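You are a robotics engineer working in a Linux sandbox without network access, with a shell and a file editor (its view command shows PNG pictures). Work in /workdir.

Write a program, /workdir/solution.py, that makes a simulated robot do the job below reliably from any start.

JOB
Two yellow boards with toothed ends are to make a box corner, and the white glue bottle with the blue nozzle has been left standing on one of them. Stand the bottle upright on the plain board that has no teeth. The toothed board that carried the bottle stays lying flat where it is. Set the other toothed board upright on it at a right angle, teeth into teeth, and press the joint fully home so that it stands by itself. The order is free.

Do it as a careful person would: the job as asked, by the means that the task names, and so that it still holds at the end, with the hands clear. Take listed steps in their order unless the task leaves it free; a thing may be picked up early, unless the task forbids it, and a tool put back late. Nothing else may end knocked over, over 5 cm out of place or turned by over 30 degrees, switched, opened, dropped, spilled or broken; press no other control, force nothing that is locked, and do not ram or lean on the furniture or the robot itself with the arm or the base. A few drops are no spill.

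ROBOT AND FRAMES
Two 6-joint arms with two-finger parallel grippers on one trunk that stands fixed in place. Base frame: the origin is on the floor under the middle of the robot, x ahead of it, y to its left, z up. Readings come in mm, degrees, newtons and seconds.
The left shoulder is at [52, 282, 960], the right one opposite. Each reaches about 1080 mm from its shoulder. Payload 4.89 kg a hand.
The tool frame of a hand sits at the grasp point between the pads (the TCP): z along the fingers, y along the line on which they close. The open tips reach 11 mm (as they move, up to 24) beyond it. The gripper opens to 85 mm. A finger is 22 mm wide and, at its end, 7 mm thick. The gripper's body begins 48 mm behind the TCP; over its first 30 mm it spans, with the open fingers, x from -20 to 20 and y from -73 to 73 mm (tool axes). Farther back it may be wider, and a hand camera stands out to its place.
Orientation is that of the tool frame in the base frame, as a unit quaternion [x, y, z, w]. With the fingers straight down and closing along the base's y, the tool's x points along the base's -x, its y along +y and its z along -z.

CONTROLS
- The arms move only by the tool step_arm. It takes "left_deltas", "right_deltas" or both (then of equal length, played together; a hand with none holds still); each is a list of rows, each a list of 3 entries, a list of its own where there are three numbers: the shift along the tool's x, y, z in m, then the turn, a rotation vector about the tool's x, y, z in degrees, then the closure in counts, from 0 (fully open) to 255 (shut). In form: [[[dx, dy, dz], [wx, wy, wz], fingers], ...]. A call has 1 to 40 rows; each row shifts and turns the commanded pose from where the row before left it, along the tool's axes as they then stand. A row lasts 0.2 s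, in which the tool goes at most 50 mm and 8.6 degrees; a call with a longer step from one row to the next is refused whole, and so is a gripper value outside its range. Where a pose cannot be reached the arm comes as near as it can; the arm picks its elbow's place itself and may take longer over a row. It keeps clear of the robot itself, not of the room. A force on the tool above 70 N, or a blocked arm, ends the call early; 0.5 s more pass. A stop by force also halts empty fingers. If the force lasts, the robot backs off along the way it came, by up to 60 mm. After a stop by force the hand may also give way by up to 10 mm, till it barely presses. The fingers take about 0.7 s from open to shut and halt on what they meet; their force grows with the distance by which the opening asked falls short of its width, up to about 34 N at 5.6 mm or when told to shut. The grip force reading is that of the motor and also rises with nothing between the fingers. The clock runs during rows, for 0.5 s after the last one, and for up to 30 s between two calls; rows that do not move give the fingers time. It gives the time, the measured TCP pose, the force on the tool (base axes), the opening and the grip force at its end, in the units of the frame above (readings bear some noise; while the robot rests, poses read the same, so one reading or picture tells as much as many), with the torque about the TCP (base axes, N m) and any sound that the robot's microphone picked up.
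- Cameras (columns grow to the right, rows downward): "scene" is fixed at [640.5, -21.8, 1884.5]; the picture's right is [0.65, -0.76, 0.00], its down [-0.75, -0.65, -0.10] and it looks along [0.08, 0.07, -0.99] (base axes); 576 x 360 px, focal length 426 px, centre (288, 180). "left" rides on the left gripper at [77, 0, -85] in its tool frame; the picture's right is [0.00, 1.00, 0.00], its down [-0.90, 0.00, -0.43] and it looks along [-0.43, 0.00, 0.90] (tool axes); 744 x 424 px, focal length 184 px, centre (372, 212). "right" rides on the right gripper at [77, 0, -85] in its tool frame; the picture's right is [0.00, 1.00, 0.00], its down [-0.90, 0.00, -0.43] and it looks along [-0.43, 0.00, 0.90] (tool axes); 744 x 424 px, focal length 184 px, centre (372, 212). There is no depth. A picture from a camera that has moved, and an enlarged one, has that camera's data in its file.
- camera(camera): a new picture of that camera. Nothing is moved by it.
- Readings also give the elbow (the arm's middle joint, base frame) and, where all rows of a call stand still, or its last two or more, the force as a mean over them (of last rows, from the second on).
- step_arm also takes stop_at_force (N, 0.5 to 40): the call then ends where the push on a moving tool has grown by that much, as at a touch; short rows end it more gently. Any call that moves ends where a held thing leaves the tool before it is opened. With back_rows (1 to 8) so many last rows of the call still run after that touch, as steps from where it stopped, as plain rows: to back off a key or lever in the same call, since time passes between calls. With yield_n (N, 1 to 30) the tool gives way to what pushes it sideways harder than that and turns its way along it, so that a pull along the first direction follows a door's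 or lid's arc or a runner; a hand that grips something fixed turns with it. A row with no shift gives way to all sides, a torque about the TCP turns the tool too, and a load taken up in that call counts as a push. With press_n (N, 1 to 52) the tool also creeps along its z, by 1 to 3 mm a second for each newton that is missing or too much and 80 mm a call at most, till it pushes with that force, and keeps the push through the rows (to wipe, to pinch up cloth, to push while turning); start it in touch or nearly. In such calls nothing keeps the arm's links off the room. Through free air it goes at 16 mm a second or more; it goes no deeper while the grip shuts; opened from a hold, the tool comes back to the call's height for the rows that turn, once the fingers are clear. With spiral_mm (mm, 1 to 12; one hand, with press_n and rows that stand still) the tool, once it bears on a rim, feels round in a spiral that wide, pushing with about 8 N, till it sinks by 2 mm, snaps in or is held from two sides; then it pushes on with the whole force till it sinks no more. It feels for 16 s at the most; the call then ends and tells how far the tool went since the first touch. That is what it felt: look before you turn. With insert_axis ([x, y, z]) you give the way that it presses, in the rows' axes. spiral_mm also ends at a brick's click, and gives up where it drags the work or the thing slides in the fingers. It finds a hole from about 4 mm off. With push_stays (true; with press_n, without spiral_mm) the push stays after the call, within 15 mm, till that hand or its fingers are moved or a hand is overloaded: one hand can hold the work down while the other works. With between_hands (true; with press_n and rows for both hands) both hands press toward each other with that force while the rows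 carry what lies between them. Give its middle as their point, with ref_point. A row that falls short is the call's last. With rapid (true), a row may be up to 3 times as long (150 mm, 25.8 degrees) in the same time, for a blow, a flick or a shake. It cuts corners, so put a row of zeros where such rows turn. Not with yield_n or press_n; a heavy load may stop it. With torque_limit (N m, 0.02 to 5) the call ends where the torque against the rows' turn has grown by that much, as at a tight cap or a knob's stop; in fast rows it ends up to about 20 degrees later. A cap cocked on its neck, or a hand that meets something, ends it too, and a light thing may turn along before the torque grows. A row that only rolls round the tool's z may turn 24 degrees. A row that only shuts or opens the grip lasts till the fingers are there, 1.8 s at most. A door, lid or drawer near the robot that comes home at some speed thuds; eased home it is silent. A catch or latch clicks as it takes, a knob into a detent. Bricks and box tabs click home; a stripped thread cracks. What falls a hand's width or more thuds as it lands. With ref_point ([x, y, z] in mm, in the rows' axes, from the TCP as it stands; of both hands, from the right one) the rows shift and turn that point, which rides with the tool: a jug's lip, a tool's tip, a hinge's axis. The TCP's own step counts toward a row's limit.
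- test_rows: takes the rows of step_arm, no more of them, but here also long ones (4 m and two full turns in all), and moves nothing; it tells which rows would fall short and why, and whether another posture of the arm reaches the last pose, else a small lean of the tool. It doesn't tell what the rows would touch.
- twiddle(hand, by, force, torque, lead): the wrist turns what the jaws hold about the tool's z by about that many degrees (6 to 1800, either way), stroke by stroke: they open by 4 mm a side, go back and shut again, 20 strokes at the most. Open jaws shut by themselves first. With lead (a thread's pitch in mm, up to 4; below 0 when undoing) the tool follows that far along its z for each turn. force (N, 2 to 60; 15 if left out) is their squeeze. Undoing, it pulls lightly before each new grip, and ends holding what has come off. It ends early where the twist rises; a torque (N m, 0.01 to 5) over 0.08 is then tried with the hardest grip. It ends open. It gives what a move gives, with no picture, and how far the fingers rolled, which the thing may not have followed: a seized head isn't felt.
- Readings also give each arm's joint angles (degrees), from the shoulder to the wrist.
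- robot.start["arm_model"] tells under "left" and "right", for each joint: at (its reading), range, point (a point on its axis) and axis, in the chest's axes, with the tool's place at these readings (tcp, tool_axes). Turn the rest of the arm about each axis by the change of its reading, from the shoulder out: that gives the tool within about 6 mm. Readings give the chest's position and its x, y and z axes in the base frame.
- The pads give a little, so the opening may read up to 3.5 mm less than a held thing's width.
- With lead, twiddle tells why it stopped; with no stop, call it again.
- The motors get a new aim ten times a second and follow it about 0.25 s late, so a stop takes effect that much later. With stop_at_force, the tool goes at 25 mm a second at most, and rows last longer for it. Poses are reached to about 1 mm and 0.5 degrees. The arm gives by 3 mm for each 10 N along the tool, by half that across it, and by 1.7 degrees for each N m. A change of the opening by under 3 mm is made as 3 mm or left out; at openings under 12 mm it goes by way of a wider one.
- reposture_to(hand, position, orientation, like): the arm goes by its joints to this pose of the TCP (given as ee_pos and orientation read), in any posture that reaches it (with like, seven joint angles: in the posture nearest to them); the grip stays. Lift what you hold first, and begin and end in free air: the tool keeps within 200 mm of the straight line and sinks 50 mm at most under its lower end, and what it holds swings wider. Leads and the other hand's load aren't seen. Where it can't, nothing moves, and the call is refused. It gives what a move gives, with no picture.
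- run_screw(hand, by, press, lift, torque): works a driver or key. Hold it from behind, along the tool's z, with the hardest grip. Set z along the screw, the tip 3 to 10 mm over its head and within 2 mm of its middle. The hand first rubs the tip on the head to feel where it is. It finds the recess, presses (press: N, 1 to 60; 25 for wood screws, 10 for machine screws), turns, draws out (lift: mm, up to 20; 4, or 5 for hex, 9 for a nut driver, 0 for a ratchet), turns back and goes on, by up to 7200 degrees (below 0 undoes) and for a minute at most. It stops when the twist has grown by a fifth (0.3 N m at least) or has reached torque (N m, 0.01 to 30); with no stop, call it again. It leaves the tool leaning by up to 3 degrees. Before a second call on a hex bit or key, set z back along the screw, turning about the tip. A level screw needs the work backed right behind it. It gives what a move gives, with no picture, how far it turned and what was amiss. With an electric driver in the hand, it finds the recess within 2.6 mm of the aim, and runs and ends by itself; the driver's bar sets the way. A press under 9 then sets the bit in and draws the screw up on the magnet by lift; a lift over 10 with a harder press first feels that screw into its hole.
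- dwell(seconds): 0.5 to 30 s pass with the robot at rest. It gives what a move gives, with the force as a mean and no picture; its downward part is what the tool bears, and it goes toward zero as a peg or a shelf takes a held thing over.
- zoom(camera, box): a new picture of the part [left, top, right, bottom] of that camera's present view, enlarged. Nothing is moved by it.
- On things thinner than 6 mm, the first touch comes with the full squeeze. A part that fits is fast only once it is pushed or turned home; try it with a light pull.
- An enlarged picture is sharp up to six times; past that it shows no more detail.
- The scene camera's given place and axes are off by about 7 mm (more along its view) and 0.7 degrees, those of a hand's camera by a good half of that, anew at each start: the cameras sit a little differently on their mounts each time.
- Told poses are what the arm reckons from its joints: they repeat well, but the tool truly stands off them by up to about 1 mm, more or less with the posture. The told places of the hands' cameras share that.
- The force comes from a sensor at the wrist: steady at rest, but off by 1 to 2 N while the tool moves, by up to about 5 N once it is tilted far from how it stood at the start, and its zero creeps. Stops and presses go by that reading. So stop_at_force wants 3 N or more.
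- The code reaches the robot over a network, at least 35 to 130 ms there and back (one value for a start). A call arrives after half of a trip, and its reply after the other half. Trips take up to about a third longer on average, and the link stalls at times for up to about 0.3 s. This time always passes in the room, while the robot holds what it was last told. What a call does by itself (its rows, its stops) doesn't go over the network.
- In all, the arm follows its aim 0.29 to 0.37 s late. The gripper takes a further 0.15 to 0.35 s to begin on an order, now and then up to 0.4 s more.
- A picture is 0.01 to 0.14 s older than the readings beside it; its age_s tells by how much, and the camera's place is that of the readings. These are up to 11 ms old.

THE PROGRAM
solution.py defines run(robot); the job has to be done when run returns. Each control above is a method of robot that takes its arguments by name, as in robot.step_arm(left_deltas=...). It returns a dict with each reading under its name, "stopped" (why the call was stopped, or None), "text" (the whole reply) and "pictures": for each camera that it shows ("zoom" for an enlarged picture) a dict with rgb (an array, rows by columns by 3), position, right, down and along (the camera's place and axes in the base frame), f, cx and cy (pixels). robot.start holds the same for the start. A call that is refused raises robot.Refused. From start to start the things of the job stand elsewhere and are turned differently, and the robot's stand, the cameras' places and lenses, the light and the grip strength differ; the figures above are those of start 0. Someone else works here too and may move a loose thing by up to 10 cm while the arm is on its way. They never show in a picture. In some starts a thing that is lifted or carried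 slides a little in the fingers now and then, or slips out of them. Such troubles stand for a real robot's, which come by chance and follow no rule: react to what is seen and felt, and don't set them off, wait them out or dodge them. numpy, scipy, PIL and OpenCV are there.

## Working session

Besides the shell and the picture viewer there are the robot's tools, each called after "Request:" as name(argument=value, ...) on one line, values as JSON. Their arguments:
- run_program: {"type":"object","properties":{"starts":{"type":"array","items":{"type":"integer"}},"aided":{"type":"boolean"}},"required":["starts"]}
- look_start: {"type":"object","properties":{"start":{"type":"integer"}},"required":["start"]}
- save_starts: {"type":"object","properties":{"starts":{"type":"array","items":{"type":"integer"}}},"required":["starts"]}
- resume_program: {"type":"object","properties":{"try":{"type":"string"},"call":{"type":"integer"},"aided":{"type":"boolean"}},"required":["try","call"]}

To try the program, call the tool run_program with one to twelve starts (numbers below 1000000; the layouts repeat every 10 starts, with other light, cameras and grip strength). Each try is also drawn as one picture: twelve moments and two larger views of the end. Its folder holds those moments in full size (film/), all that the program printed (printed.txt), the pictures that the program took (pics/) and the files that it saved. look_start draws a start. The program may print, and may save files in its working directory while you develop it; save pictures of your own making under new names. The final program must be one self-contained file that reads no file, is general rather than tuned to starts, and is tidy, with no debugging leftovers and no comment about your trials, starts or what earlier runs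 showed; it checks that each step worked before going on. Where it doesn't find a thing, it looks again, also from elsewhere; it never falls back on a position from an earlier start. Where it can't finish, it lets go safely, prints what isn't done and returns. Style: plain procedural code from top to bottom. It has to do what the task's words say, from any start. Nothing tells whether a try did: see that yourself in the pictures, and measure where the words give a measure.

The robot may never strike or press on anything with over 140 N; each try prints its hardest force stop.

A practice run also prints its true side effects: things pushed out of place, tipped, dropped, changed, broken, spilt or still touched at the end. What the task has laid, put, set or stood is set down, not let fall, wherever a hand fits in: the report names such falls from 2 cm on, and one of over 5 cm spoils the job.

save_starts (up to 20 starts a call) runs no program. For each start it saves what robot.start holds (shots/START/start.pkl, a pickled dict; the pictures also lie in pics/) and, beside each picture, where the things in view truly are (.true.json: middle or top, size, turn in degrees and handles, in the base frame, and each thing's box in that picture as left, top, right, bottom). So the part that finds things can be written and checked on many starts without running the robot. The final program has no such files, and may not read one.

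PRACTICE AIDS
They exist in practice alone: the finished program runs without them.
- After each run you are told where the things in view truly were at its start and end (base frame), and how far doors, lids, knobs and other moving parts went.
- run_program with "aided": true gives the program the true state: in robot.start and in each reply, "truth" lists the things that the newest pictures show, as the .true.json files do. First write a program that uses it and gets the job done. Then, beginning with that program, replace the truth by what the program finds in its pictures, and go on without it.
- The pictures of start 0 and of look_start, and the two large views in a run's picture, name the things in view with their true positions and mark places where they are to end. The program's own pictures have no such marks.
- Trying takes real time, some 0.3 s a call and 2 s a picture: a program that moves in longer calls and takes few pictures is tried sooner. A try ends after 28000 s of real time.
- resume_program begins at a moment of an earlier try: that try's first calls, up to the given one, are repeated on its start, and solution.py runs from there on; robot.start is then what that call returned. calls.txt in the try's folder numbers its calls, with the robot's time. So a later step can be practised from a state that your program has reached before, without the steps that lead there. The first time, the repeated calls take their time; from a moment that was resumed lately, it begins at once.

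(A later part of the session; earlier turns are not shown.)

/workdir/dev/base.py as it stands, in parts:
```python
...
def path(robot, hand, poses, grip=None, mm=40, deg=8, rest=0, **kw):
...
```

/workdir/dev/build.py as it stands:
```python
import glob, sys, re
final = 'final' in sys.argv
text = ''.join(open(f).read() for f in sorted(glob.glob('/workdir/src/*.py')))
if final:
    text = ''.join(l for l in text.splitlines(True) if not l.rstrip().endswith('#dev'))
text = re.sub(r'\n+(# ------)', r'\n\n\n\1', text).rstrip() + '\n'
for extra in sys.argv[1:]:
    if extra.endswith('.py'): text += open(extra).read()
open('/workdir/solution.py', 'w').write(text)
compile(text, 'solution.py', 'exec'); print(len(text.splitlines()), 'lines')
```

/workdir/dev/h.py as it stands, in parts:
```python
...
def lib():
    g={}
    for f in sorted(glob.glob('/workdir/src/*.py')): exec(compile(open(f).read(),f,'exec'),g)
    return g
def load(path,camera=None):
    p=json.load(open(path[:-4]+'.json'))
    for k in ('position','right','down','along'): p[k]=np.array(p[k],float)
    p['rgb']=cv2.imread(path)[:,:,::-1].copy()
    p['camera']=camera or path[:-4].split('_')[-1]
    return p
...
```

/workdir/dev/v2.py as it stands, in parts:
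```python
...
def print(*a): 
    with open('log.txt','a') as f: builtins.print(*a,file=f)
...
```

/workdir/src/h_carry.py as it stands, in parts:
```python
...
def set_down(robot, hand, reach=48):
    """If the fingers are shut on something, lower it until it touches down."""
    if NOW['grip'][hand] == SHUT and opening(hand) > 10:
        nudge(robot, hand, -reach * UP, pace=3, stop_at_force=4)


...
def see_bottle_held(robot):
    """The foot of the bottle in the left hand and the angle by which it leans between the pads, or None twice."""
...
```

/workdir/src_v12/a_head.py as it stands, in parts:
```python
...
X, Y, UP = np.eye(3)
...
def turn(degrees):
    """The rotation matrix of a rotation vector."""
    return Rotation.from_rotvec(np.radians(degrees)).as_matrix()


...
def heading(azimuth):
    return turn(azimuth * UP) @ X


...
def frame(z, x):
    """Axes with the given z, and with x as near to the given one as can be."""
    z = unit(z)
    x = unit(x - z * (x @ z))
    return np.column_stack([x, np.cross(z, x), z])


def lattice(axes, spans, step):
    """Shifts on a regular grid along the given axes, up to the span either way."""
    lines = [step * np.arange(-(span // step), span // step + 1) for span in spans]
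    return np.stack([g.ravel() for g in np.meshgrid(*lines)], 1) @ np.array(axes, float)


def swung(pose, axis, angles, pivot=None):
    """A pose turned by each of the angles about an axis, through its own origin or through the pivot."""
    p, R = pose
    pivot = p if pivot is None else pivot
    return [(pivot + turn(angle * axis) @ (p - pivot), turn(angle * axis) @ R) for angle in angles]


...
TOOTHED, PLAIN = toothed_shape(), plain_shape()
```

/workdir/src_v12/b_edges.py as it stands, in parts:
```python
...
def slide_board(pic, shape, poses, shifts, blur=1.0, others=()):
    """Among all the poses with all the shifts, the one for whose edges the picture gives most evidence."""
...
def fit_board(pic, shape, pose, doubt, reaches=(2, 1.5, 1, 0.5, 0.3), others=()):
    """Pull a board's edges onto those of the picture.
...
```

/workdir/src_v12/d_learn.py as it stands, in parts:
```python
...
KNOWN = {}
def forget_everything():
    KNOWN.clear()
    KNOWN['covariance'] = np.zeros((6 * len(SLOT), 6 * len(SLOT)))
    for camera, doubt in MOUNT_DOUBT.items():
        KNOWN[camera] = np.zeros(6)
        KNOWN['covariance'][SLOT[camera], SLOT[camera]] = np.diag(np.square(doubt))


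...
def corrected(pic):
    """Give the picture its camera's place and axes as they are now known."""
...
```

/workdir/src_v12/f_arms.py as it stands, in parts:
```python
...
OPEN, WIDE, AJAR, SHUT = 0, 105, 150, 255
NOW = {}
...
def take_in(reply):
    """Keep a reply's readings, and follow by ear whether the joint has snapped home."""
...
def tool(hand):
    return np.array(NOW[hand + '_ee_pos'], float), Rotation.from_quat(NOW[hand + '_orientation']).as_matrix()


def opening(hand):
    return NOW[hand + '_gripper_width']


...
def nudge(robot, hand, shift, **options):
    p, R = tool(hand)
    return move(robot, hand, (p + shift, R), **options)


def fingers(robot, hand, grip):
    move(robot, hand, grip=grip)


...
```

View /tmp/m1.png

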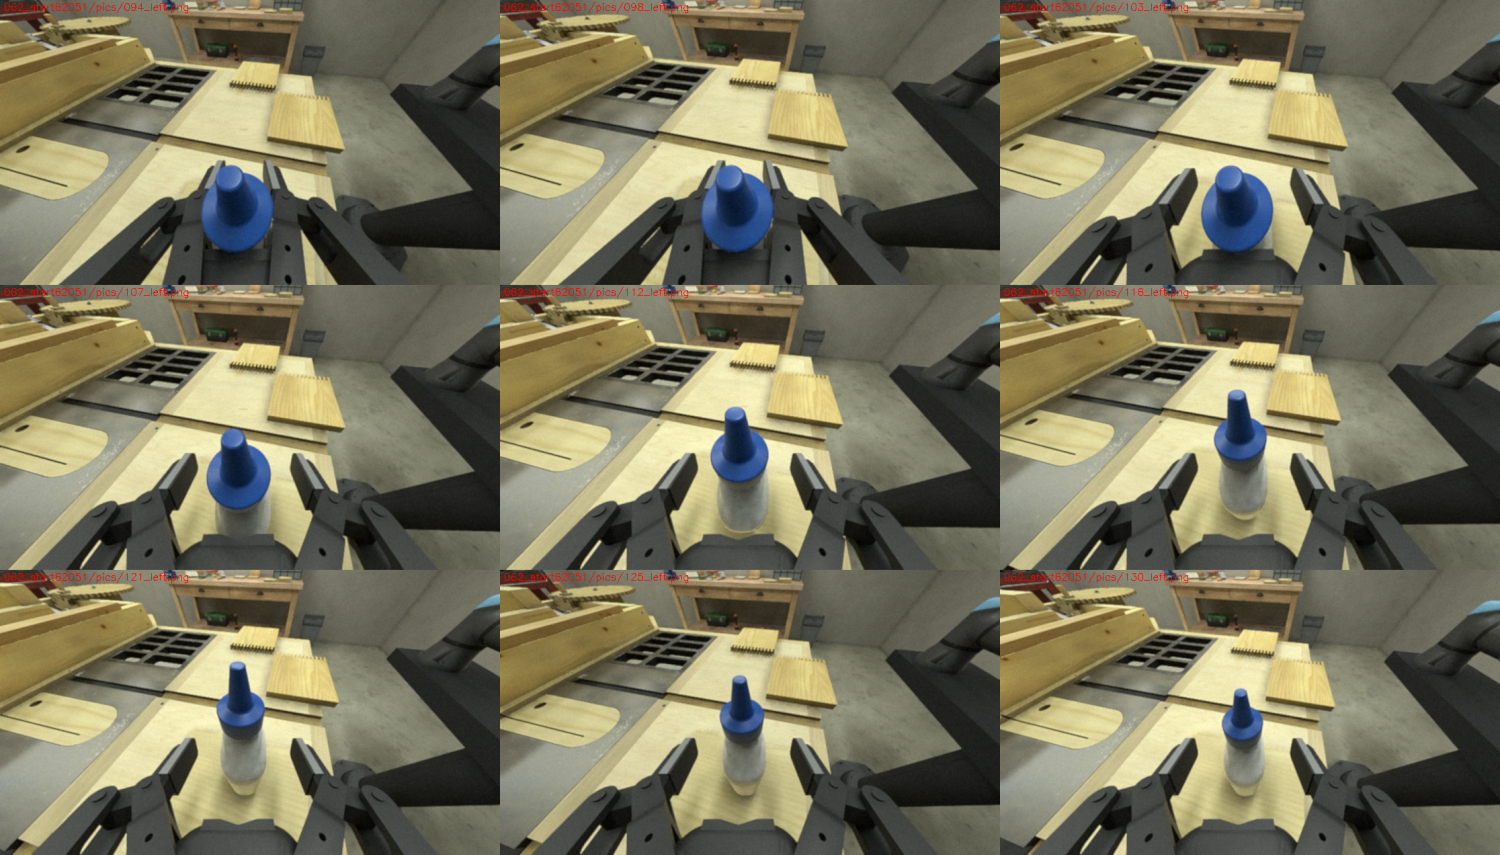

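```bash
cd /workdir && cat > dev/x2.py <<'EOF'

def begin2(robot):
    NOW.clear()
    NOW.update(snapped=False, grip={'left': SHUT, 'right': OPEN}, lens={})
    take_in(robot.start)
    forget_everything()
    KNOWN['flat'] = (np.array([696.8, -155.4, 879.5]), turn(180 * UP))

def run(robot):
    begin2(robot)
    def show(tag):
        r = take_in(robot.dwell(seconds=0.5))
        print(tag, np.round(tool('left')[0], 1), 'F', r['left_ft_force'], 'T', r['left_ft_torque'], 'w', opening('left'), r['left_grasp_force'])
        foot, lean = see_bottle_held(robot)
        print('   foot', None if foot is None else np.round(foot, 1), lean)
    set_down(robot, 'left', 90)
    fingers(robot, 'left', OPEN)
    nudge(robot, 'left', -55 * tool('left')[1][:, 2], pace=30)
    show('back')
    nudge(robot, 'left', -55 * tool('left')[1][:, 2], pace=30)
    show('back')
EOF
python3 dev/build.py dev/x2.py
```

```text
1395 lines
```

Request:
resume_program(try="061_start62051", call=78)

```text
start 62051: the program ran to its end; ended at 87 s after 8 calls; force stops 0; side effects: glue is still touched; picture: runs/063_start62051/film.png
truly, at the start (base frame, mm): glue bottle middle [710.0, -20.0, 976.0], turned -90.0 degrees; uncut blank middle [798.0, 259.0, 879.0], turned 178.0 degrees; yellow pine side board middle [697.0, -60.0, 879.0], turned -90.0 degrees
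truly, at the end (base frame, mm): glue bottle middle [764.0, 323.0, 1024.0], turned -77.0 degrees; uncut blank middle [798.0, 259.0, 879.0], turned 178.0 degrees; yellow pine side board middle [697.0, -60.0, 879.0], turned -90.0 degrees; yellow pine end board middle [865.0, -283.0, 879.0], turned 90.0 degrees
back [ 781.1  247.  1014.6] F [-1.5, 0.6, 0.4] T [0.26, -0.03, 0.25] w 85.1 0.0
   foot [777.2 284.1 917.4] -2.7013096195728967
back [ 770.3  295.8 1038.4] F [-1.0, 1.2, 0.5] T [0.24, 0.01, 0.16] w 85.1 0.0
   foot [766.  333.2 941. ] -2.7421470299152393
```

```bash
cd /workdir && ls dev; cat dev/t_held2.py; cat runs/061_start91532/pics/088_zoom.json; cat dev/common.py 2>/dev/null | head -60
```

```text
base.py
brief.py
build.py
capfit.py
capfit2.py
capview.py
e1.py
e_lean.py
f1.py
f2.py
f3.py
f4.py
f5.py
f6.py
f7.py
f8.py
final_slides.py
fit.py
groove.py
h.py
kin.py
mont.py
mounts.pkl
reach_fallen.py
replay.py
scan.py
scan2.py
servo.py
show.py
sights.pkl
sights_res.pkl
slides.py
t1.py
t10.py
t11.py
t12.py
t13.py
t14.py
t15.py
t16.py
t17.py
t18.py
t19.py
t2.py
t20.py
t21.py
t22.py
t3.py
t4.py
t5.py
t6.py
t60.py
t61.py
t62.py
t63.py
t64.py
t65.py
t7.py
t8.py
t9.py
t_62042.py
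t_f2.py
t_fallen.py
t_held.py
t_held2.py
t_spot.py
t_st1.py
t_st2.py
u.py
v2.py
x1.py
x2.py
import sys; sys.path.insert(0,'dev')
from h import *
g=lib(); UP=g['UP']
L=np.array([[0,1,0],[-0.9,0,-0.43],[-0.43,0,0.9]]).T; L=L/np.linalg.norm(L,axis=0)
gr=np.array([6,0,-55,0.])
def held(pic,doubt,starts):
    R=np.column_stack([pic['right'],pic['down'],pic['along']])@L.T; p=pic['position']-R@[77,0,-85]
    def pose_of(n):
        A=g['turn'](n[3]*R[:,1])@g['frame'](UP,R[:,2]); return p+A@n[:3],A
    fits=[g['fit_blue']([(pic,o)],pose_of,gr+[1,0,-10,0],doubt,starts) for o in g['blue_patches'](pic) if np.linalg.norm(g['cap_by_size'](pic,o)-(p+73*UP))<90]
    v,m=min(fits,key=lambda f:f[1],default=(gr*0,9)); return '%s %.2f'%(np.round(v).astype(int),m)
old=[gr]+[gr+[0,0,-30,l] for l in (-30,0,20,40)]
new=old+[gr+[-30,0,-35,-20]]
if __name__=='__main__':
    fs=['runs/059_start62042/pics/%s_left.png'%n for n in '065 067 070 072 074 077 079 081 084 086 088 091 093 095'.split()]
    for f in fs:
        pic=load(f)
        print(f[-12:-9],'| old',held(pic,[7,5,20,25],old),'| +start',held(pic,[7,5,20,25],new),'| loose',held(pic,[14,5,20,25],new),'| looser',held(pic,[25,5,25,30],new))
{"position": [849.5, -325.6, 1102.6], "right": [-0.9093, 0.3354, -0.2464], "down": [0.1796, 0.8504, 0.4944], "along": [0.3753, 0.4053, -0.8335], "f": 361.7, "cx": 353.4, "cy": 292.5, "age_s": 0.123}
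```

View /workdir/runs/061_start91532/pics/088_zoom.png

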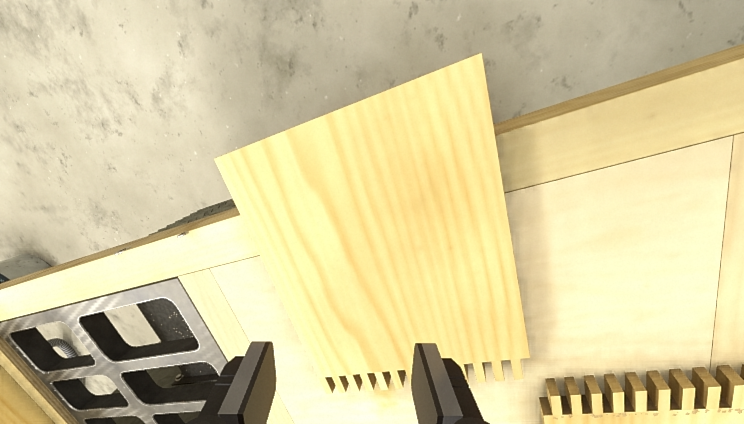

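```bash
cd /workdir && cat dev/h.py; grep -c anew runs/0[45]*/log.txt 2>/dev/null | grep -v ":0" | head -40; ls runs/057_start91535/pics | grep png | tr '\n' ' '
```

```text
import json, cv2, numpy as np, glob, re, time, os, sys
np.set_printoptions(precision=2, suppress=True, linewidth=200)
def lib():
    g={}
    for f in sorted(glob.glob('/workdir/src/*.py')): exec(compile(open(f).read(),f,'exec'),g)
    return g
def load(path,camera=None):
    p=json.load(open(path[:-4]+'.json'))
    for k in ('position','right','down','along'): p[k]=np.array(p[k],float)
    p['rgb']=cv2.imread(path)[:,:,::-1].copy()
    p['camera']=camera or path[:-4].split('_')[-1]
    return p
def truth(start):
    T={}
    for f in glob.glob('/workdir/shots/%d/pics/*.true.json'%(start%10))+glob.glob('/workdir/shots/%d/pics/*.true.json'%(start%10+10)):
        for t in json.load(open(f))['things']: T[t['name'].replace('yellow pine ','')]=t
    if 'end board' not in T: T['end board']={'centre':list(np.array(T['side board']['centre'])+[168,-223,0]),'yaw':90}
    return T
def draw(g,pic,boards,scale=1):
    im=cv2.resize(pic['rgb'],None,fx=scale,fy=scale,interpolation=cv2.INTER_CUBIC)
    for k,b in enumerate(boards):
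        uv=g['seen_edges'](pic,*b,2,boards)[3]
        for u in uv: cv2.circle(im,(int((u[0]*scale-.5)*16),int((u[1]*scale-.5)*16)),10,[(255,0,0),(0,0,255),(0,160,0)][k%3],-1,cv2.LINE_AA,4)
    return im[:,:,::-1]
runs/042_start247/log.txt:4
runs/051_start18/log.txt:1
runs/052_start244/log.txt:4
runs/055_start7316/log.txt:2
000_left.png 000_right.png 000_scene.png 003_left.png 004_zoom.png 005_zoom.png 006_zoom.png 009_right.png 010_zoom.png 011_zoom.png 013_left.png 014_zoom.png 016_left.png 017_zoom.png 019_zoom.png 020_left.png 021_zoom.png 024_zoom.png 025_left.png 027_left.png 029_left.png 032_left.png 034_left.png 036_left.png 038_left.png 041_left.png 043_left.png 045_left.png 047_left.png 050_left.png 052_left.png 054_left.png 055_zoom.png 062_zoom.png 063_left.png 064_zoom.png 066_zoom.png 069_zoom.png 071_zoom.png 074_zoom.png 080_zoom.png 082_zoom.png 085_zoom.png 087_zoom.png 093_zoom.png 096_zoom.png 098_zoom.png 101_zoom.png 103_zoom.png 106_zoom.png 110_zoom.png 114_zoom.png 116_zoom.png 118_zoom.png 121_zoom.png 124_zoom.png 128_zoom.png 130_zoom.png 132_zoom.png 134_zoom.png 137_zoom.png 139_zoom.png 141_zoom.png 149_zoom.png 156_zoom.png 157_left.png 158_zoom.png 
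```

```bash
cd /workdir && grep -A1 -B1 anew runs/042_start247/log.txt runs/051_start18/log.txt runs/052_start244/log.txt runs/055_start7316/log.txt | cut -c1-200; grep -h "sight right loose" runs/05[2-5]*/log.txt runs/06[01]*/log.txt | awk '{print $5}' | sort -n | uniq -c | head -30
```

```text
runs/042_start247/log.txt-  79.9 move right [844.9, -392.5, 999.0] off [-1.41, 0.4, 0.07] [0.02, 0.26, 0.02] F [3.6, 2.0, 2.3] w 50.4 
runs/042_start247/log.txt:  79.9 anew right loose
runs/042_start247/log.txt-  79.9 sight right loose 0.85 0.85 [866.15, -139.87, 878.09] est [865.34, -139.98, 878.63] 90.1 -1.0 mount [6.03, 1.52, -7.75, -0.05, 0.11, -0.3]
--
runs/042_start247/log.txt-  99.1 move right [620.6, -249.8, 1199.7] off [0.6, 0.2, -0.3] [-0.12, 0.04, -0.5] F [-0.1, 0.6, 0.6] w 50.4 
runs/042_start247/log.txt:  99.1 anew right loose
runs/042_start247/log.txt-  99.1 sight right loose 0.94 0.94 [866.03, -140.21, 878.6] est [866.01, -140.2, 878.6] 89.96 1.0 mount [6.04, 1.55, -7.75, -0.05, 0.11, -0.31]
--
runs/042_start247/log.txt- 108.0 move right [845.4, -251.3, 1028.5] off [-0.49, 1.33, -0.14] [0.07, 0.15, 0.29] F [-0.1, 0.1, 0.2] w 50.4 
runs/042_start247/log.txt: 108.0 anew right loose
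runs/042_start247/log.txt- 108.0 sight right loose 0.88 0.88 [866.43, -141.95, 866.57] est [866.44, -141.93, 866.99] 89.83 1.0 mount [6.07, 1.55, -7.81, -0.05, 0.11, -0.3]
--
runs/042_start247/log.txt- 115.7 move right [620.2, -249.8, 1199.4] off [0.2, 0.2, -0.6] [-0.11, -0.07, -0.02] F [0.3, 0.2, 0.4] w 50.4 
runs/042_start247/log.txt: 115.7 anew right loose
runs/042_start247/log.txt- 115.7 sight right loose 0.93 0.82 [866.02, -140.3, 878.74] est [865.99, -140.29, 878.75] 89.94 1.0 mount [6.06, 1.58, -7.8, -0.04, 0.11, -0.3]
--
runs/051_start18/log.txt-  97.1 move left [827.7, 348.5, 1181.2] off [-35.27, -20.21, 6.62] [4.78, -5.79, -9.76] F [-0.3, 0.1, -0.4] w 85.1 
runs/051_start18/log.txt:  97.1 anew left flat
runs/051_start18/log.txt-  97.1 sight left flat 0.99 0.83 [744.83, -57.32, 880.07] est [744.81, -57.13, 879.82] -91.14 1.0 mount [3.28, -3.87, -10.87, 0.41, 0.02, 0.58]
--
runs/052_start244/log.txt-  76.2 move right [795.6, -305.4, 1028.3] off [0.2, -0.78, -0.22] [0.05, 0.09, -0.25] F [-0.3, -1.3, -0.5] w 50.4 
runs/052_start244/log.txt:  76.2 anew right loose
runs/052_start244/log.txt-  76.2 sight right loose 0.95 0.95 [817.95, -191.66, 862.68] est [817.98, -191.6, 863.76] 89.82 1.0 mount [-3.31, -2.85, -6.15, 0.45, 0.13, -0.18]
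--
runs/052_start244/log.txt-  83.8 move right [620.8, -250.2, 1199.8] off [0.8, -0.2, -0.2] [-0.22, 0.04, -0.05] F [0.3, -0.8, -0.7] w 50.4 
runs/052_start244/log.txt:  83.8 anew right loose
runs/052_start244/log.txt-  83.8 sight right loose 0.92 0.82 [815.79, -192.21, 878.17] est [815.76, -192.2, 878.17] 89.9 1.0 mount [-3.39, -2.83, -6.1, 0.46, 0.14, -0.17]
--
runs/052_start244/log.txt-  93.0 move right [794.8, -303.8, 1027.1] off [-0.81, 0.86, -1.02] [0.1, 0.15, 0.1] F [-0.8, -0.3, -0.7] w 50.0 
runs/052_start244/log.txt:  93.0 anew right loose
runs/052_start244/log.txt-  93.0 sight right loose 0.96 0.96 [818.26, -191.72, 862.75] est [818.29, -191.66, 863.9] 89.8 1.0 mount [-3.44, -2.9, -6.05, 0.45, 0.14, -0.17]
--
runs/052_start244/log.txt- 100.6 move right [619.9, -249.7, 1200.9] off [-0.1, 0.3, 0.9] [-0.14, 0.04, 0.09] F [0.8, -1.2, -0.6] w 50.4 
runs/052_start244/log.txt: 100.6 anew right loose
runs/052_start244/log.txt- 100.6 sight right loose 0.92 0.81 [815.53, -192.32, 878.27] est [815.51, -192.32, 878.25] 89.93 1.0 mount [-3.42, -2.81, -6.01, 0.46, 0.14, -0.17]
--
runs/055_start7316/log.txt-  68.9 move right [895.0, -202.9, 1027.8] off [-0.9, 0.64, -0.99] [-0.12, 0.52, -0.39] F [0.3, 0.1, 1.0] w 49.9 
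runs/055_start7316/log.txt:  68.9 anew right loose
runs/055_start7316/log.txt-  68.9 sight right loose 0.93 0.93 [916.22, -88.77, 863.04] est [916.25, -88.74, 863.83] 90.01 1.0 mount [-5.89, 2.05, -4.58, -0.16, -0.04, 0.61]
--
runs/055_start7316/log.txt-  76.8 move right [619.7, -250.3, 1199.7] off [-0.3, -0.3, -0.3] [-0.16, -0.07, 0.2] F [-0.2, 0.1, 1.3] w 50.4 
runs/055_start7316/log.txt:  76.8 anew right loose
runs/055_start7316/log.txt-  76.8 sight right loose 0.93 0.83 [915.56, -90.82, 878.54] est [915.57, -90.81, 878.53] 90.05 1.0 mount [-5.98, 2.0, -4.54, -0.17, -0.03, 0.62]
      1 0.86
      3 0.88
      1 0.89
      1 0.9
     11 0.91
     18 0.92
     19 0.93
     21 0.94
     17 0.95
     29 0.96
     24 0.97
     16 0.98
     11 0.99
     18 1.0
```

```bash
cd /workdir && cat dev/replay.py | head -80; ls runs | wc -l; du -sh runs; nproc
```

```text
import sys; sys.path.insert(0,'dev')
from h import *
from multiprocessing import Pool
num=lambda l:[float(x) for x in re.findall(r'-?\d+\.?\d*',l)]
def one(d):
    g=lib(); out=[]; notes=[]
    g['note']=lambda *w: notes.append(w); g['grip_depth']=lambda b:0
    K=g['KNOWN']; L=open(d+'/log.txt').read().splitlines()
    fs=sorted(glob.glob(d+'/pics/*_zoom.png')); z=[l.split() for l in open(d+'/calls.txt') if l.split()[-1]=='zoom']
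    J=[i for i,l in enumerate(L) if l.split()[1]=='joint' and L[i-1].split()[1]=='upright'][:14]
    v=num([l for l in L[:J[0]] if 'sight left flat' in l][-1])
    g['forget_everything'](); K['left']=np.array(v[-6:])
    K['flat']=(np.array(v[6:9]),g['frame'](g['UP']*v[-7],g['heading'](v[-8]-90*v[-7])))
    for i in J:
        t=float(L[i].split()[0]); u=num(L[i-1]); j=num(L[i])
        c=[f for f,c in zip(fs,z) if abs(float(c[1])-t)<0.16]
        pics=[p for p in (g['corrected'](load(f,'left')) for f in c) if p['f']>700 and p['along'][1]<-.7]
        if not pics: continue
        pic=pics[-1]; t0=time.process_time()
        guess=g['mated'](K['flat'],np.array(u[1:4]))
        b=g['match_upright'](pic,guess,(5,3)); t1=time.process_time()
        ok=b and g['match_flat'](pic,b)
        o=g['offset_of'](b,K['flat']) if b else None
        if not ok or np.abs(o-j[1:4]).max()>.45 or i==J[-1]: out.append('%s t%.0f old %s %.2f new %s %.2f  %.1f+%.1fs'%(d[5:],t,j[1:4],j[-1],o,notes[-1][-1],t1-t0,time.process_time()-t1))
    return out
if __name__=='__main__':
    cv2.setNumThreads(1)
    ds=sorted(sum([glob.glob('runs/'+a+'_*') for a in sys.argv[1:]],[]))
    with Pool(4) as P:
        for o in P.map(one,[d for d in ds if ' joint ' in open(d+'/log.txt').read()]): print('\n'.join(o))
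416
13G	runs
2
```

```bash
cd /workdir && cat > dev/t_close.py <<'EOF'
import sys; sys.path.insert(0,'dev')
from h import *
from multiprocessing import Pool
import pickle
num=lambda l:[float(x) for x in re.findall(r'-?\d+\.?\d*',l)]
def cases(d):
    L=open(d+'/log.txt').read().splitlines()
    fs=sorted(glob.glob(d+'/pics/*_zoom.png')); z=[l.split() for l in open(d+'/calls.txt') if l.split()[-1]=='zoom']
    S=[i for i,l in enumerate(L) if ' sight right loose' in l]
    for a,b in zip(S,S[1:]):
        t=float(L[b].split()[0]); v=num(L[a]); w=num(L[b])
        if v[-7]<0 or abs(v[8]-879)>5: continue
        for f,c in zip(fs,z):
            if abs(float(c[1])-t)<0.16:
                j=json.load(open(f[:-4]+'.json'))
                if j['position'][1]<-200 and j['position'][2]<1200: yield d,f,v,w
if __name__=='__main__':
    ds=sorted(sum([glob.glob('runs/'+a) for a in sys.argv[1:]],[]))
    C=[c for d in ds if os.path.exists(d+'/log.txt') for c in cases(d)]
    pickle.dump(C,open('dev/close.pkl','wb')); print(len(C))
    for d,f,v,w in C: print(f[5:],v[6:9],'->',np.round(np.array(w[3:6])-v[6:9],1),w[1],w[2]) if np.abs(np.array(w[3:6])-v[6:9]).max()>3 or w[1]<.85 else 0
EOF
python3 dev/t_close.py '042_*' '04[3-9]_*' '05[2-5]_*' '061_*'
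```

```text
257
042_start247/pics/105_zoom.png [866.01, -140.2, 878.6] -> [  0.4  -1.8 -12. ] 0.88 0.88
042_start255/pics/073_zoom.png [863.18, -191.15, 878.73] -> [ 3.6 -0.  -5.4] 0.93 0.93
042_start256/pics/077_zoom.png [917.82, -89.92, 877.94] -> [-1.6  3.4  0.7] 1.0 1.0
043_start265/pics/076_zoom.png [865.48, -191.41, 879.28] -> [1.9 4.2 1.1] 1.0 1.0
043_start269/pics/078_zoom.png [866.88, -138.42, 877.7] -> [-1.7  3.1  0.6] 0.99 0.99
044_start1274/pics/140_zoom.png [813.64, -192.23, 877.95] -> [4.2 0.4 2. ] 0.97 0.97
044_start1278/pics/077_zoom.png [915.39, -92.49, 877.37] -> [2.6 2.4 3.2] 0.99 0.99
044_start1280/pics/103_zoom.png [864.03, -140.78, 878.22] -> [ 3.1 -0.3  1.2] 1.0 1.0
045_start50287/pics/083_zoom.png [866.94, -140.4, 878.29] -> [0.7 3.6 0.9] 0.99 0.99
045_start50288/pics/080_zoom.png [914.79, -91.2, 879.61] -> [ 0.1 -0.1 -3.2] 0.93 0.87
045_start50289/pics/077_zoom.png [866.98, -140.03, 877.87] -> [-3.1  1.5  0.5] 0.97 0.98
045_start50292/pics/089_zoom.png [916.86, -142.02, 877.6] -> [1.1 4.2 2.6] 0.99 0.99
052_start1274/pics/115_zoom.png [813.76, -192.51, 877.86] -> [3.7 0.5 2.3] 0.98 0.98
052_start1280/pics/074_zoom.png [864.07, -140.73, 878.28] -> [3.2 0.1 1.1] 0.99 0.99
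052_start244/pics/087_zoom.png [815.11, -192.0, 878.86] -> [  2.8   0.3 -16.2] 0.95 0.95
052_start244/pics/100_zoom.png [815.76, -192.2, 878.17] -> [  2.5   0.5 -15.4] 0.96 0.96
052_start244/pics/114_zoom.png [815.51, -192.32, 878.25] -> [3.8 1.  2. ] 0.97 0.97
054_start300/pics/078_zoom.png [866.55, -140.93, 878.48] -> [0.5 3.2 0.5] 0.96 0.96
054_start306/pics/077_zoom.png [915.78, -91.75, 879.15] -> [1.5 3.4 1.6] 0.97 0.97
054_start309/pics/076_zoom.png [866.86, -140.05, 878.47] -> [-0.7  3.8  0.3] 1.0 1.0
054_start310/pics/072_zoom.png [866.97, -140.56, 877.76] -> [-0.3  3.1  1.2] 0.99 0.99
055_start7314/pics/085_zoom.png [816.63, -190.55, 879.8] -> [-1.6  3.7  0.5] 1.0 1.0
055_start7316/pics/077_zoom.png [916.09, -91.23, 878.24] -> [  0.1   2.5 -15.2] 0.93 0.93
061_start403/pics/073_zoom.png [867.07, -140.93, 878.33] -> [-0.8  4.2  1.5] 0.96 0.96
061_start62041/pics/078_zoom.png [865.33, -190.31, 878.81] -> [1.4 3.1 0.3] 1.0 1.0
061_start91532/pics/128_zoom.png [915.53, -140.79, 877.73] -> [  0.6  -1.6 -14.7] 0.95 0.94
061_start91532/pics/141_zoom.png [915.56, -140.83, 877.95] -> [  0.5  -1.4 -15.2] 0.94 0.93
061_start91532/pics/154_zoom.png [915.19, -140.62, 878.24] -> [  1.1  -1.7 -14.8] 0.98 0.98
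061_start91532/pics/167_zoom.png [915.65, -140.68, 878.07] -> [  0.6  -1.6 -14.5] 0.89 0.88
061_start91539/pics/077_zoom.png [866.16, -140.4, 878.32] -> [0.2 3.1 1.2] 1.0 1.0
```

```bash
cd /workdir && cat > dev/t_close2.py <<'EOF'
import sys; sys.path.insert(0,'dev')
from h import *
from multiprocessing import Pool
import pickle
g=lib(); globals().update({k:g[k] for k in 'swung UP X Y slide_board TOOTHED lattice fit_board frame heading corrected KNOWN'.split()})
def match(pic, guess, sink, tilt, span=16, swing=1.5):
    poses = swung(guess, UP, np.arange(-swing, swing + 0.1, 1.5))
    pose = slide_board(pic, TOOTHED, poses, lattice([X, Y], [span, span], 2), 1.3)
    pose = slide_board(pic, TOOTHED, swung(pose, UP, (-0.8, 0, 0.8)), lattice([X, Y, UP], [9, 9, 1.2*sink], 1.5))
    fits = [fit_board(pic, TOOTHED, start, [10, 10, sink, tilt, tilt, 3], (2.5, 2, 1.5, 1, 0.5)) for start in (guess, pose)]
    return max(fits, key=lambda fit: fit[1])
def one(c):
    d,f,v,w=c
    g['forget_everything'](); KNOWN['right']=np.array(v[-6:])
    guess=(np.array(v[6:9]),frame(UP,heading(v[-8]-90)))
    pic=corrected(load(f,'right')); out=[]
    for sink,tilt in ((10,1.5),(2,1.5),(1,.5)):
        pose,share,sc=match(pic,guess,sink,tilt)
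        out.append([*(pose[0]-guess[0]),share,np.sqrt(sc[2,2])])
    return f,np.array(out)
if __name__=='__main__':
    cv2.setNumThreads(1)
    C=pickle.load(open('dev/close.pkl','rb'))
    with Pool(2) as P: R=P.map(one,C)
    A=np.array([r[1] for r in R])
    print('max',np.abs(A).max(0),'min share',A[:,:,3].min(0),'std',A.std(0),sep='\n')
    for f,o in R:
        if np.abs(o[:,:3]).max()>4.3 or o[:,3].min()<.8: print(f[5:],*o)
EOF
time python3 dev/t_close2.py
```

```text
max
[[ 4.07  4.19 15.36  1.    3.51]
 [ 4.06  4.17  2.74  1.    1.76]
 [ 4.    4.17  2.02  1.    1.  ]]
min share
[0.9  0.77 0.7 ]
std
[[1.27 1.18 2.36 0.03 0.91]
 [1.3  1.17 1.05 0.03 0.58]
 [1.33 1.16 0.67 0.05 0.25]]
043_start265/pics/081_zoom.png [ 0.68  0.38 -2.68  0.97  0.29] [ 0.63  0.36 -2.63  0.96  0.27] [-1.64 -0.36 -0.8   0.75  0.75]
044_start1278/pics/077_zoom.png [2.63 2.09 2.72 0.99 2.04] [2.59 2.06 2.05 0.99 1.44] [ 2.38  2.   -0.    0.7   1.  ]
045_start50288/pics/080_zoom.png [ 0.14 -0.15 -3.18  0.93  0.35] [-0.29 -0.33 -2.74  0.81  0.37] [-2.41 -1.15 -1.1   0.76  0.62]
052_start244/pics/100_zoom.png [  2.46   0.46 -15.36   0.96   2.84] [3.54 0.89 1.83 0.97 1.5 ] [3.52 0.84 0.84 0.97 0.81]
052_start244/pics/119_zoom.png [-1.18 -0.11 -1.95  0.91  0.32] [-1.47 -0.17 -1.73  0.77  0.36] [-1.73 -0.34 -1.33  0.85  0.33]
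061_start91532/pics/128_zoom.png [  0.6   -1.55 -14.77   0.95   3.01] [ 1.53 -0.87  2.    0.96  1.54] [ 1.38 -0.93 -0.01  0.7   0.99]
061_start91532/pics/141_zoom.png [  0.51  -1.41 -15.22   0.94   3.25] [ 1.44 -0.78  1.67  0.86  1.68] [ 1.39 -0.83  0.61  0.84  0.87]
061_start91532/pics/154_zoom.png [  1.12  -1.69 -14.83   0.98   2.88] [ 2.02 -1.01  1.94  0.95  1.54] [ 1.96 -1.06  0.79  0.89  0.86]
061_start91532/pics/167_zoom.png [  0.53  -1.6  -14.49   0.9    3.51] [ 1.45 -0.93  1.71  0.83  1.76] [ 1.33 -0.99  0.01  0.71  1.  ]
real	1m6.792s
user	2m8.138s
sys	0m2.611s
```

```bash
cd /workdir && cat > dev/t_held3.py <<'EOF'
import sys; sys.path.insert(0,'dev')
from h import *
from multiprocessing import Pool
g=lib(); UP=g['UP']
L=np.array([[0,1,0],[-0.9,0,-0.43],[-0.43,0,0.9]]).T; L=L/np.linalg.norm(L,axis=0)
gr=np.array([6,0,-55,0.])
def held(pic,mode,doubt=[7,5,20,25]):
    R=np.column_stack([pic['right'],pic['down'],pic['along']])@L.T; p=pic['position']-R@[77,0,-85]
    def pose_of(n):
        A=g['turn'](n[3]*R[:,1])@g['frame'](UP,R[:,2]); return p+A@n[:3],A
    def starts(o):
        old=[gr]+[gr+[0,0,-30,l] for l in (-30,0,20,40)]
        if mode=='old': return old
        cap=g['cap_by_size'](pic,o)
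        return [gr]+[np.r_[(cap-p)@pose_of(np.r_[0,0,0,l])[1]-148*UP,l] for l in mode]
    fits=[g['fit_blue']([(pic,o)],pose_of,gr+[1,0,-10,0],doubt,starts(o)) for o in g['blue_patches'](pic) if np.linalg.norm(g['cap_by_size'](pic,o)-(p+73*UP))<90]
    v,m=min(fits,key=lambda f:f[1],default=(gr*0,9)); return np.r_[v,m]
def one(f):
    pic=load(f)
    return f,[held(pic,'old'),held(pic,(-30,-15,0,15,30)),held(pic,(-30,-15,0,15,30),[12,5,20,25]),held(pic,(-30,-15,0,15,30),[20,5,25,20])]
if __name__=='__main__':
    cv2.setNumThreads(1)
    fs=['runs/059_start62042/pics/%s_left.png'%n for n in '065 067 070 072 074 077 079 081 084 086 088 091 093 095'.split()]
    fs+=['runs/061_start62051/pics/%s_left.png'%n for n in '065 067 070 072 074 077 079 081 084 086 088 091'.split()]
    fs+=sorted(glob.glob('runs/062_start62051/pics/*_left.png'))
    with Pool(2) as P:
        for f,r in P.map(one,fs): print(f[5:8],f[-12:-9],*['| %-22s %.2f'%(np.round(v[:4]).astype(int),v[4]) for v in r])
EOF
time python3 dev/t_held3.py
```

```text
059 065 | [ 16  -1 -64   0]      0.16 | [ 16  -1 -64   0]      0.16 | [ 18  -1 -64   1]      0.16 | [ 18  -1 -64   1]      0.16
059 067 | [ 15  -1 -64  -1]      0.16 | [ 15  -1 -64  -1]      0.16 | [ 17  -1 -64   0]      0.16 | [ 18  -1 -64   1]      0.16
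059 070 | [-12  -1 -82  25]      0.08 | [-12  -1 -82  25]      0.08 | [-12  -1 -82  25]      0.08 | [-12  -1 -82  25]      0.08
059 072 | [ -3  -1 -87   6]      0.20 | [-27  -1 -94 -19]      0.11 | [-27  -1 -94 -19]      0.11 | [-27  -1 -94 -19]      0.11
059 074 | [-27  -1 -94 -19]      0.13 | [-27  -1 -94 -19]      0.13 | [-27  -1 -94 -19]      0.13 | [-27  -1 -94 -19]      0.13
059 077 | [ -3  -1 -87   6]      0.19 | [-27  -1 -94 -19]      0.10 | [-27  -1 -94 -19]      0.11 | [-27  -1 -94 -19]      0.11
059 079 | [ -3  -1 -87   6]      0.18 | [-27  -1 -94 -19]      0.11 | [-27  -1 -94 -19]      0.11 | [-27  -1 -94 -19]      0.11
059 081 | [ -3  -1 -87   5]      0.17 | [-27  -1 -94 -19]      0.10 | [-27  -1 -94 -19]      0.10 | [-27  -1 -94 -20]      0.10
059 084 | [-27  -1 -94 -19]      0.09 | [-27  -1 -94 -19]      0.09 | [-27  -1 -94 -19]      0.09 | [-27  -1 -94 -19]      0.09
059 086 | [ -3  -1 -87   6]      0.17 | [-27  -1 -94 -19]      0.11 | [-27  -1 -94 -19]      0.11 | [-27  -1 -94 -19]      0.11
059 088 | [-27  -1 -94 -19]      0.11 | [-27  -1 -94 -19]      0.11 | [-27  -1 -94 -19]      0.10 | [-27  -1 -94 -19]      0.10
059 091 | [ -3  -1 -87   6]      0.17 | [-27  -1 -94 -19]      0.09 | [-27  -1 -94 -19]      0.09 | [-27  -1 -94 -19]      0.09
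059 093 | [ -3  -1 -87   6]      0.18 | [-27  -1 -94 -19]      0.10 | [-27  -1 -94 -19]      0.10 | [-27  -1 -94 -19]      0.10
059 095 | [ -3  -1 -87   6]      0.16 | [-27  -1 -94 -19]      0.08 | [-27  -1 -94 -19]      0.08 | [-27  -1 -94 -19]      0.08
061 065 | [  2   4 -58   2]      0.12 | [  2   4 -58   2]      0.12 | [  2   4 -58   2]      0.12 | [  2   4 -58   2]      0.12
061 067 | [  2   4 -58   2]      0.12 | [  2   4 -58   2]      0.12 | [  2   4 -58   2]      0.12 | [  2   4 -58   2]      0.12
061 070 | [-18   4 -75  21]      0.38 | [-18   4 -75  21]      0.38 | [-18   4 -75  21]      0.37 | [-18   4 -75  21]      0.37
061 072 | [-32   5 -95   6]      0.14 | [-32   5 -95   6]      0.14 | [-32   5 -95   6]      0.13 | [-32   5 -95   5]      0.13
061 074 | [-32   5 -95   6]      0.13 | [-32   5 -95   6]      0.13 | [-32   5 -95   5]      0.13 | [-32   5 -95   5]      0.14
061 077 | [-32   5 -95   5]      0.15 | [-32   5 -95   5]      0.15 | [-32   5 -95   5]      0.15 | [-32   5 -95   5]      0.15
061 079 | [-15   5 -87   0]      0.21 | [-32   5 -95 -18]      0.13 | [-32   5 -95 -18]      0.14 | [-32   5 -95 -18]      0.13
061 081 | [-15   5 -87   0]      0.19 | [-32   5 -95 -18]      0.12 | [-32   5 -95 -18]      0.12 | [-32   5 -95 -18]      0.12
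061 084 | [-32   5 -95   0]      0.13 | [-32   5 -95   0]      0.13 | [-32   5 -95   0]      0.12 | [-32   5 -95   0]      0.12
061 086 | [-32   5 -95   0]      0.12 | [-32   5 -95   0]      0.12 | [-32   5 -95   0]      0.12 | [-32   5 -95   0]      0.13
061 088 | [-32   5 -95   0]      0.14 | [-32   5 -95   0]      0.14 | [-33   5 -95  -1]      0.14 | [-33   5 -95  -1]      0.14
061 091 | [-32   5 -95   0]      0.13 | [-32   5 -95   0]      0.13 | [-32   5 -95   0]      0.13 | [-32   5 -95   0]      0.13
062 092 | [-32   5 -95   0]      0.13 | [-32   5 -95   0]      0.13 | [-32   5 -95   0]      0.13 | [-32   5 -95   0]      0.14
062 094 | [-32   5 -95   0]      0.13 | [-32   5 -95   0]      0.13 | [-32   5 -95   0]      0.13 | [-32   5 -95   0]      0.13
062 098 | [-32   5 -95   0]      0.13 | [-32   5 -95   0]      0.13 | [-32   5 -95   0]      0.13 | [-32   5 -95   0]      0.13
062 103 | [-33   5 -97  -1]      0.12 | [-33   5 -97  -1]      0.12 | [-33   5 -97  -1]      0.12 | [-33   5 -97  -1]      0.12
062 107 | [-24   5 -98   0]      0.16 | [-24   5 -98   0]      0.16 | [-24   5 -98   0]      0.15 | [-24   5 -98   0]      0.15
062 112 | [-11   5 -98   2]      0.30 | [-11   5 -98   2]      0.29 | [-12   5 -98   1]      0.24 | [-12   5 -98   1]      0.23
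062 116 | [  1   5 -98   3]      0.44 | [  1   5 -98   3]      0.41 | [  1   5 -98   3]      0.41 | [  1   5 -98   3]      0.39
062 121 | [ -7   7 -98 -25]      0.27 | [ -7   7 -98 -25]      0.27 | [ -9   7 -98 -27]      0.28 | [-10   7 -98 -28]      0.28
062 125 | [  -2    6 -106  -24]  0.30 | [  -2    6 -106  -24]  0.30 | [  -3    6 -106  -26]  0.31 | [  -4    6 -106  -26]  0.32
062 130 | [  13    5 -117    2]  0.52 | [  13    5 -117    2]  0.52 | [  13    5 -117    2]  0.51 | [  13    5 -117    2]  0.49
real	0m12.305s
user	0m21.801s
sys	0m0.181s
```

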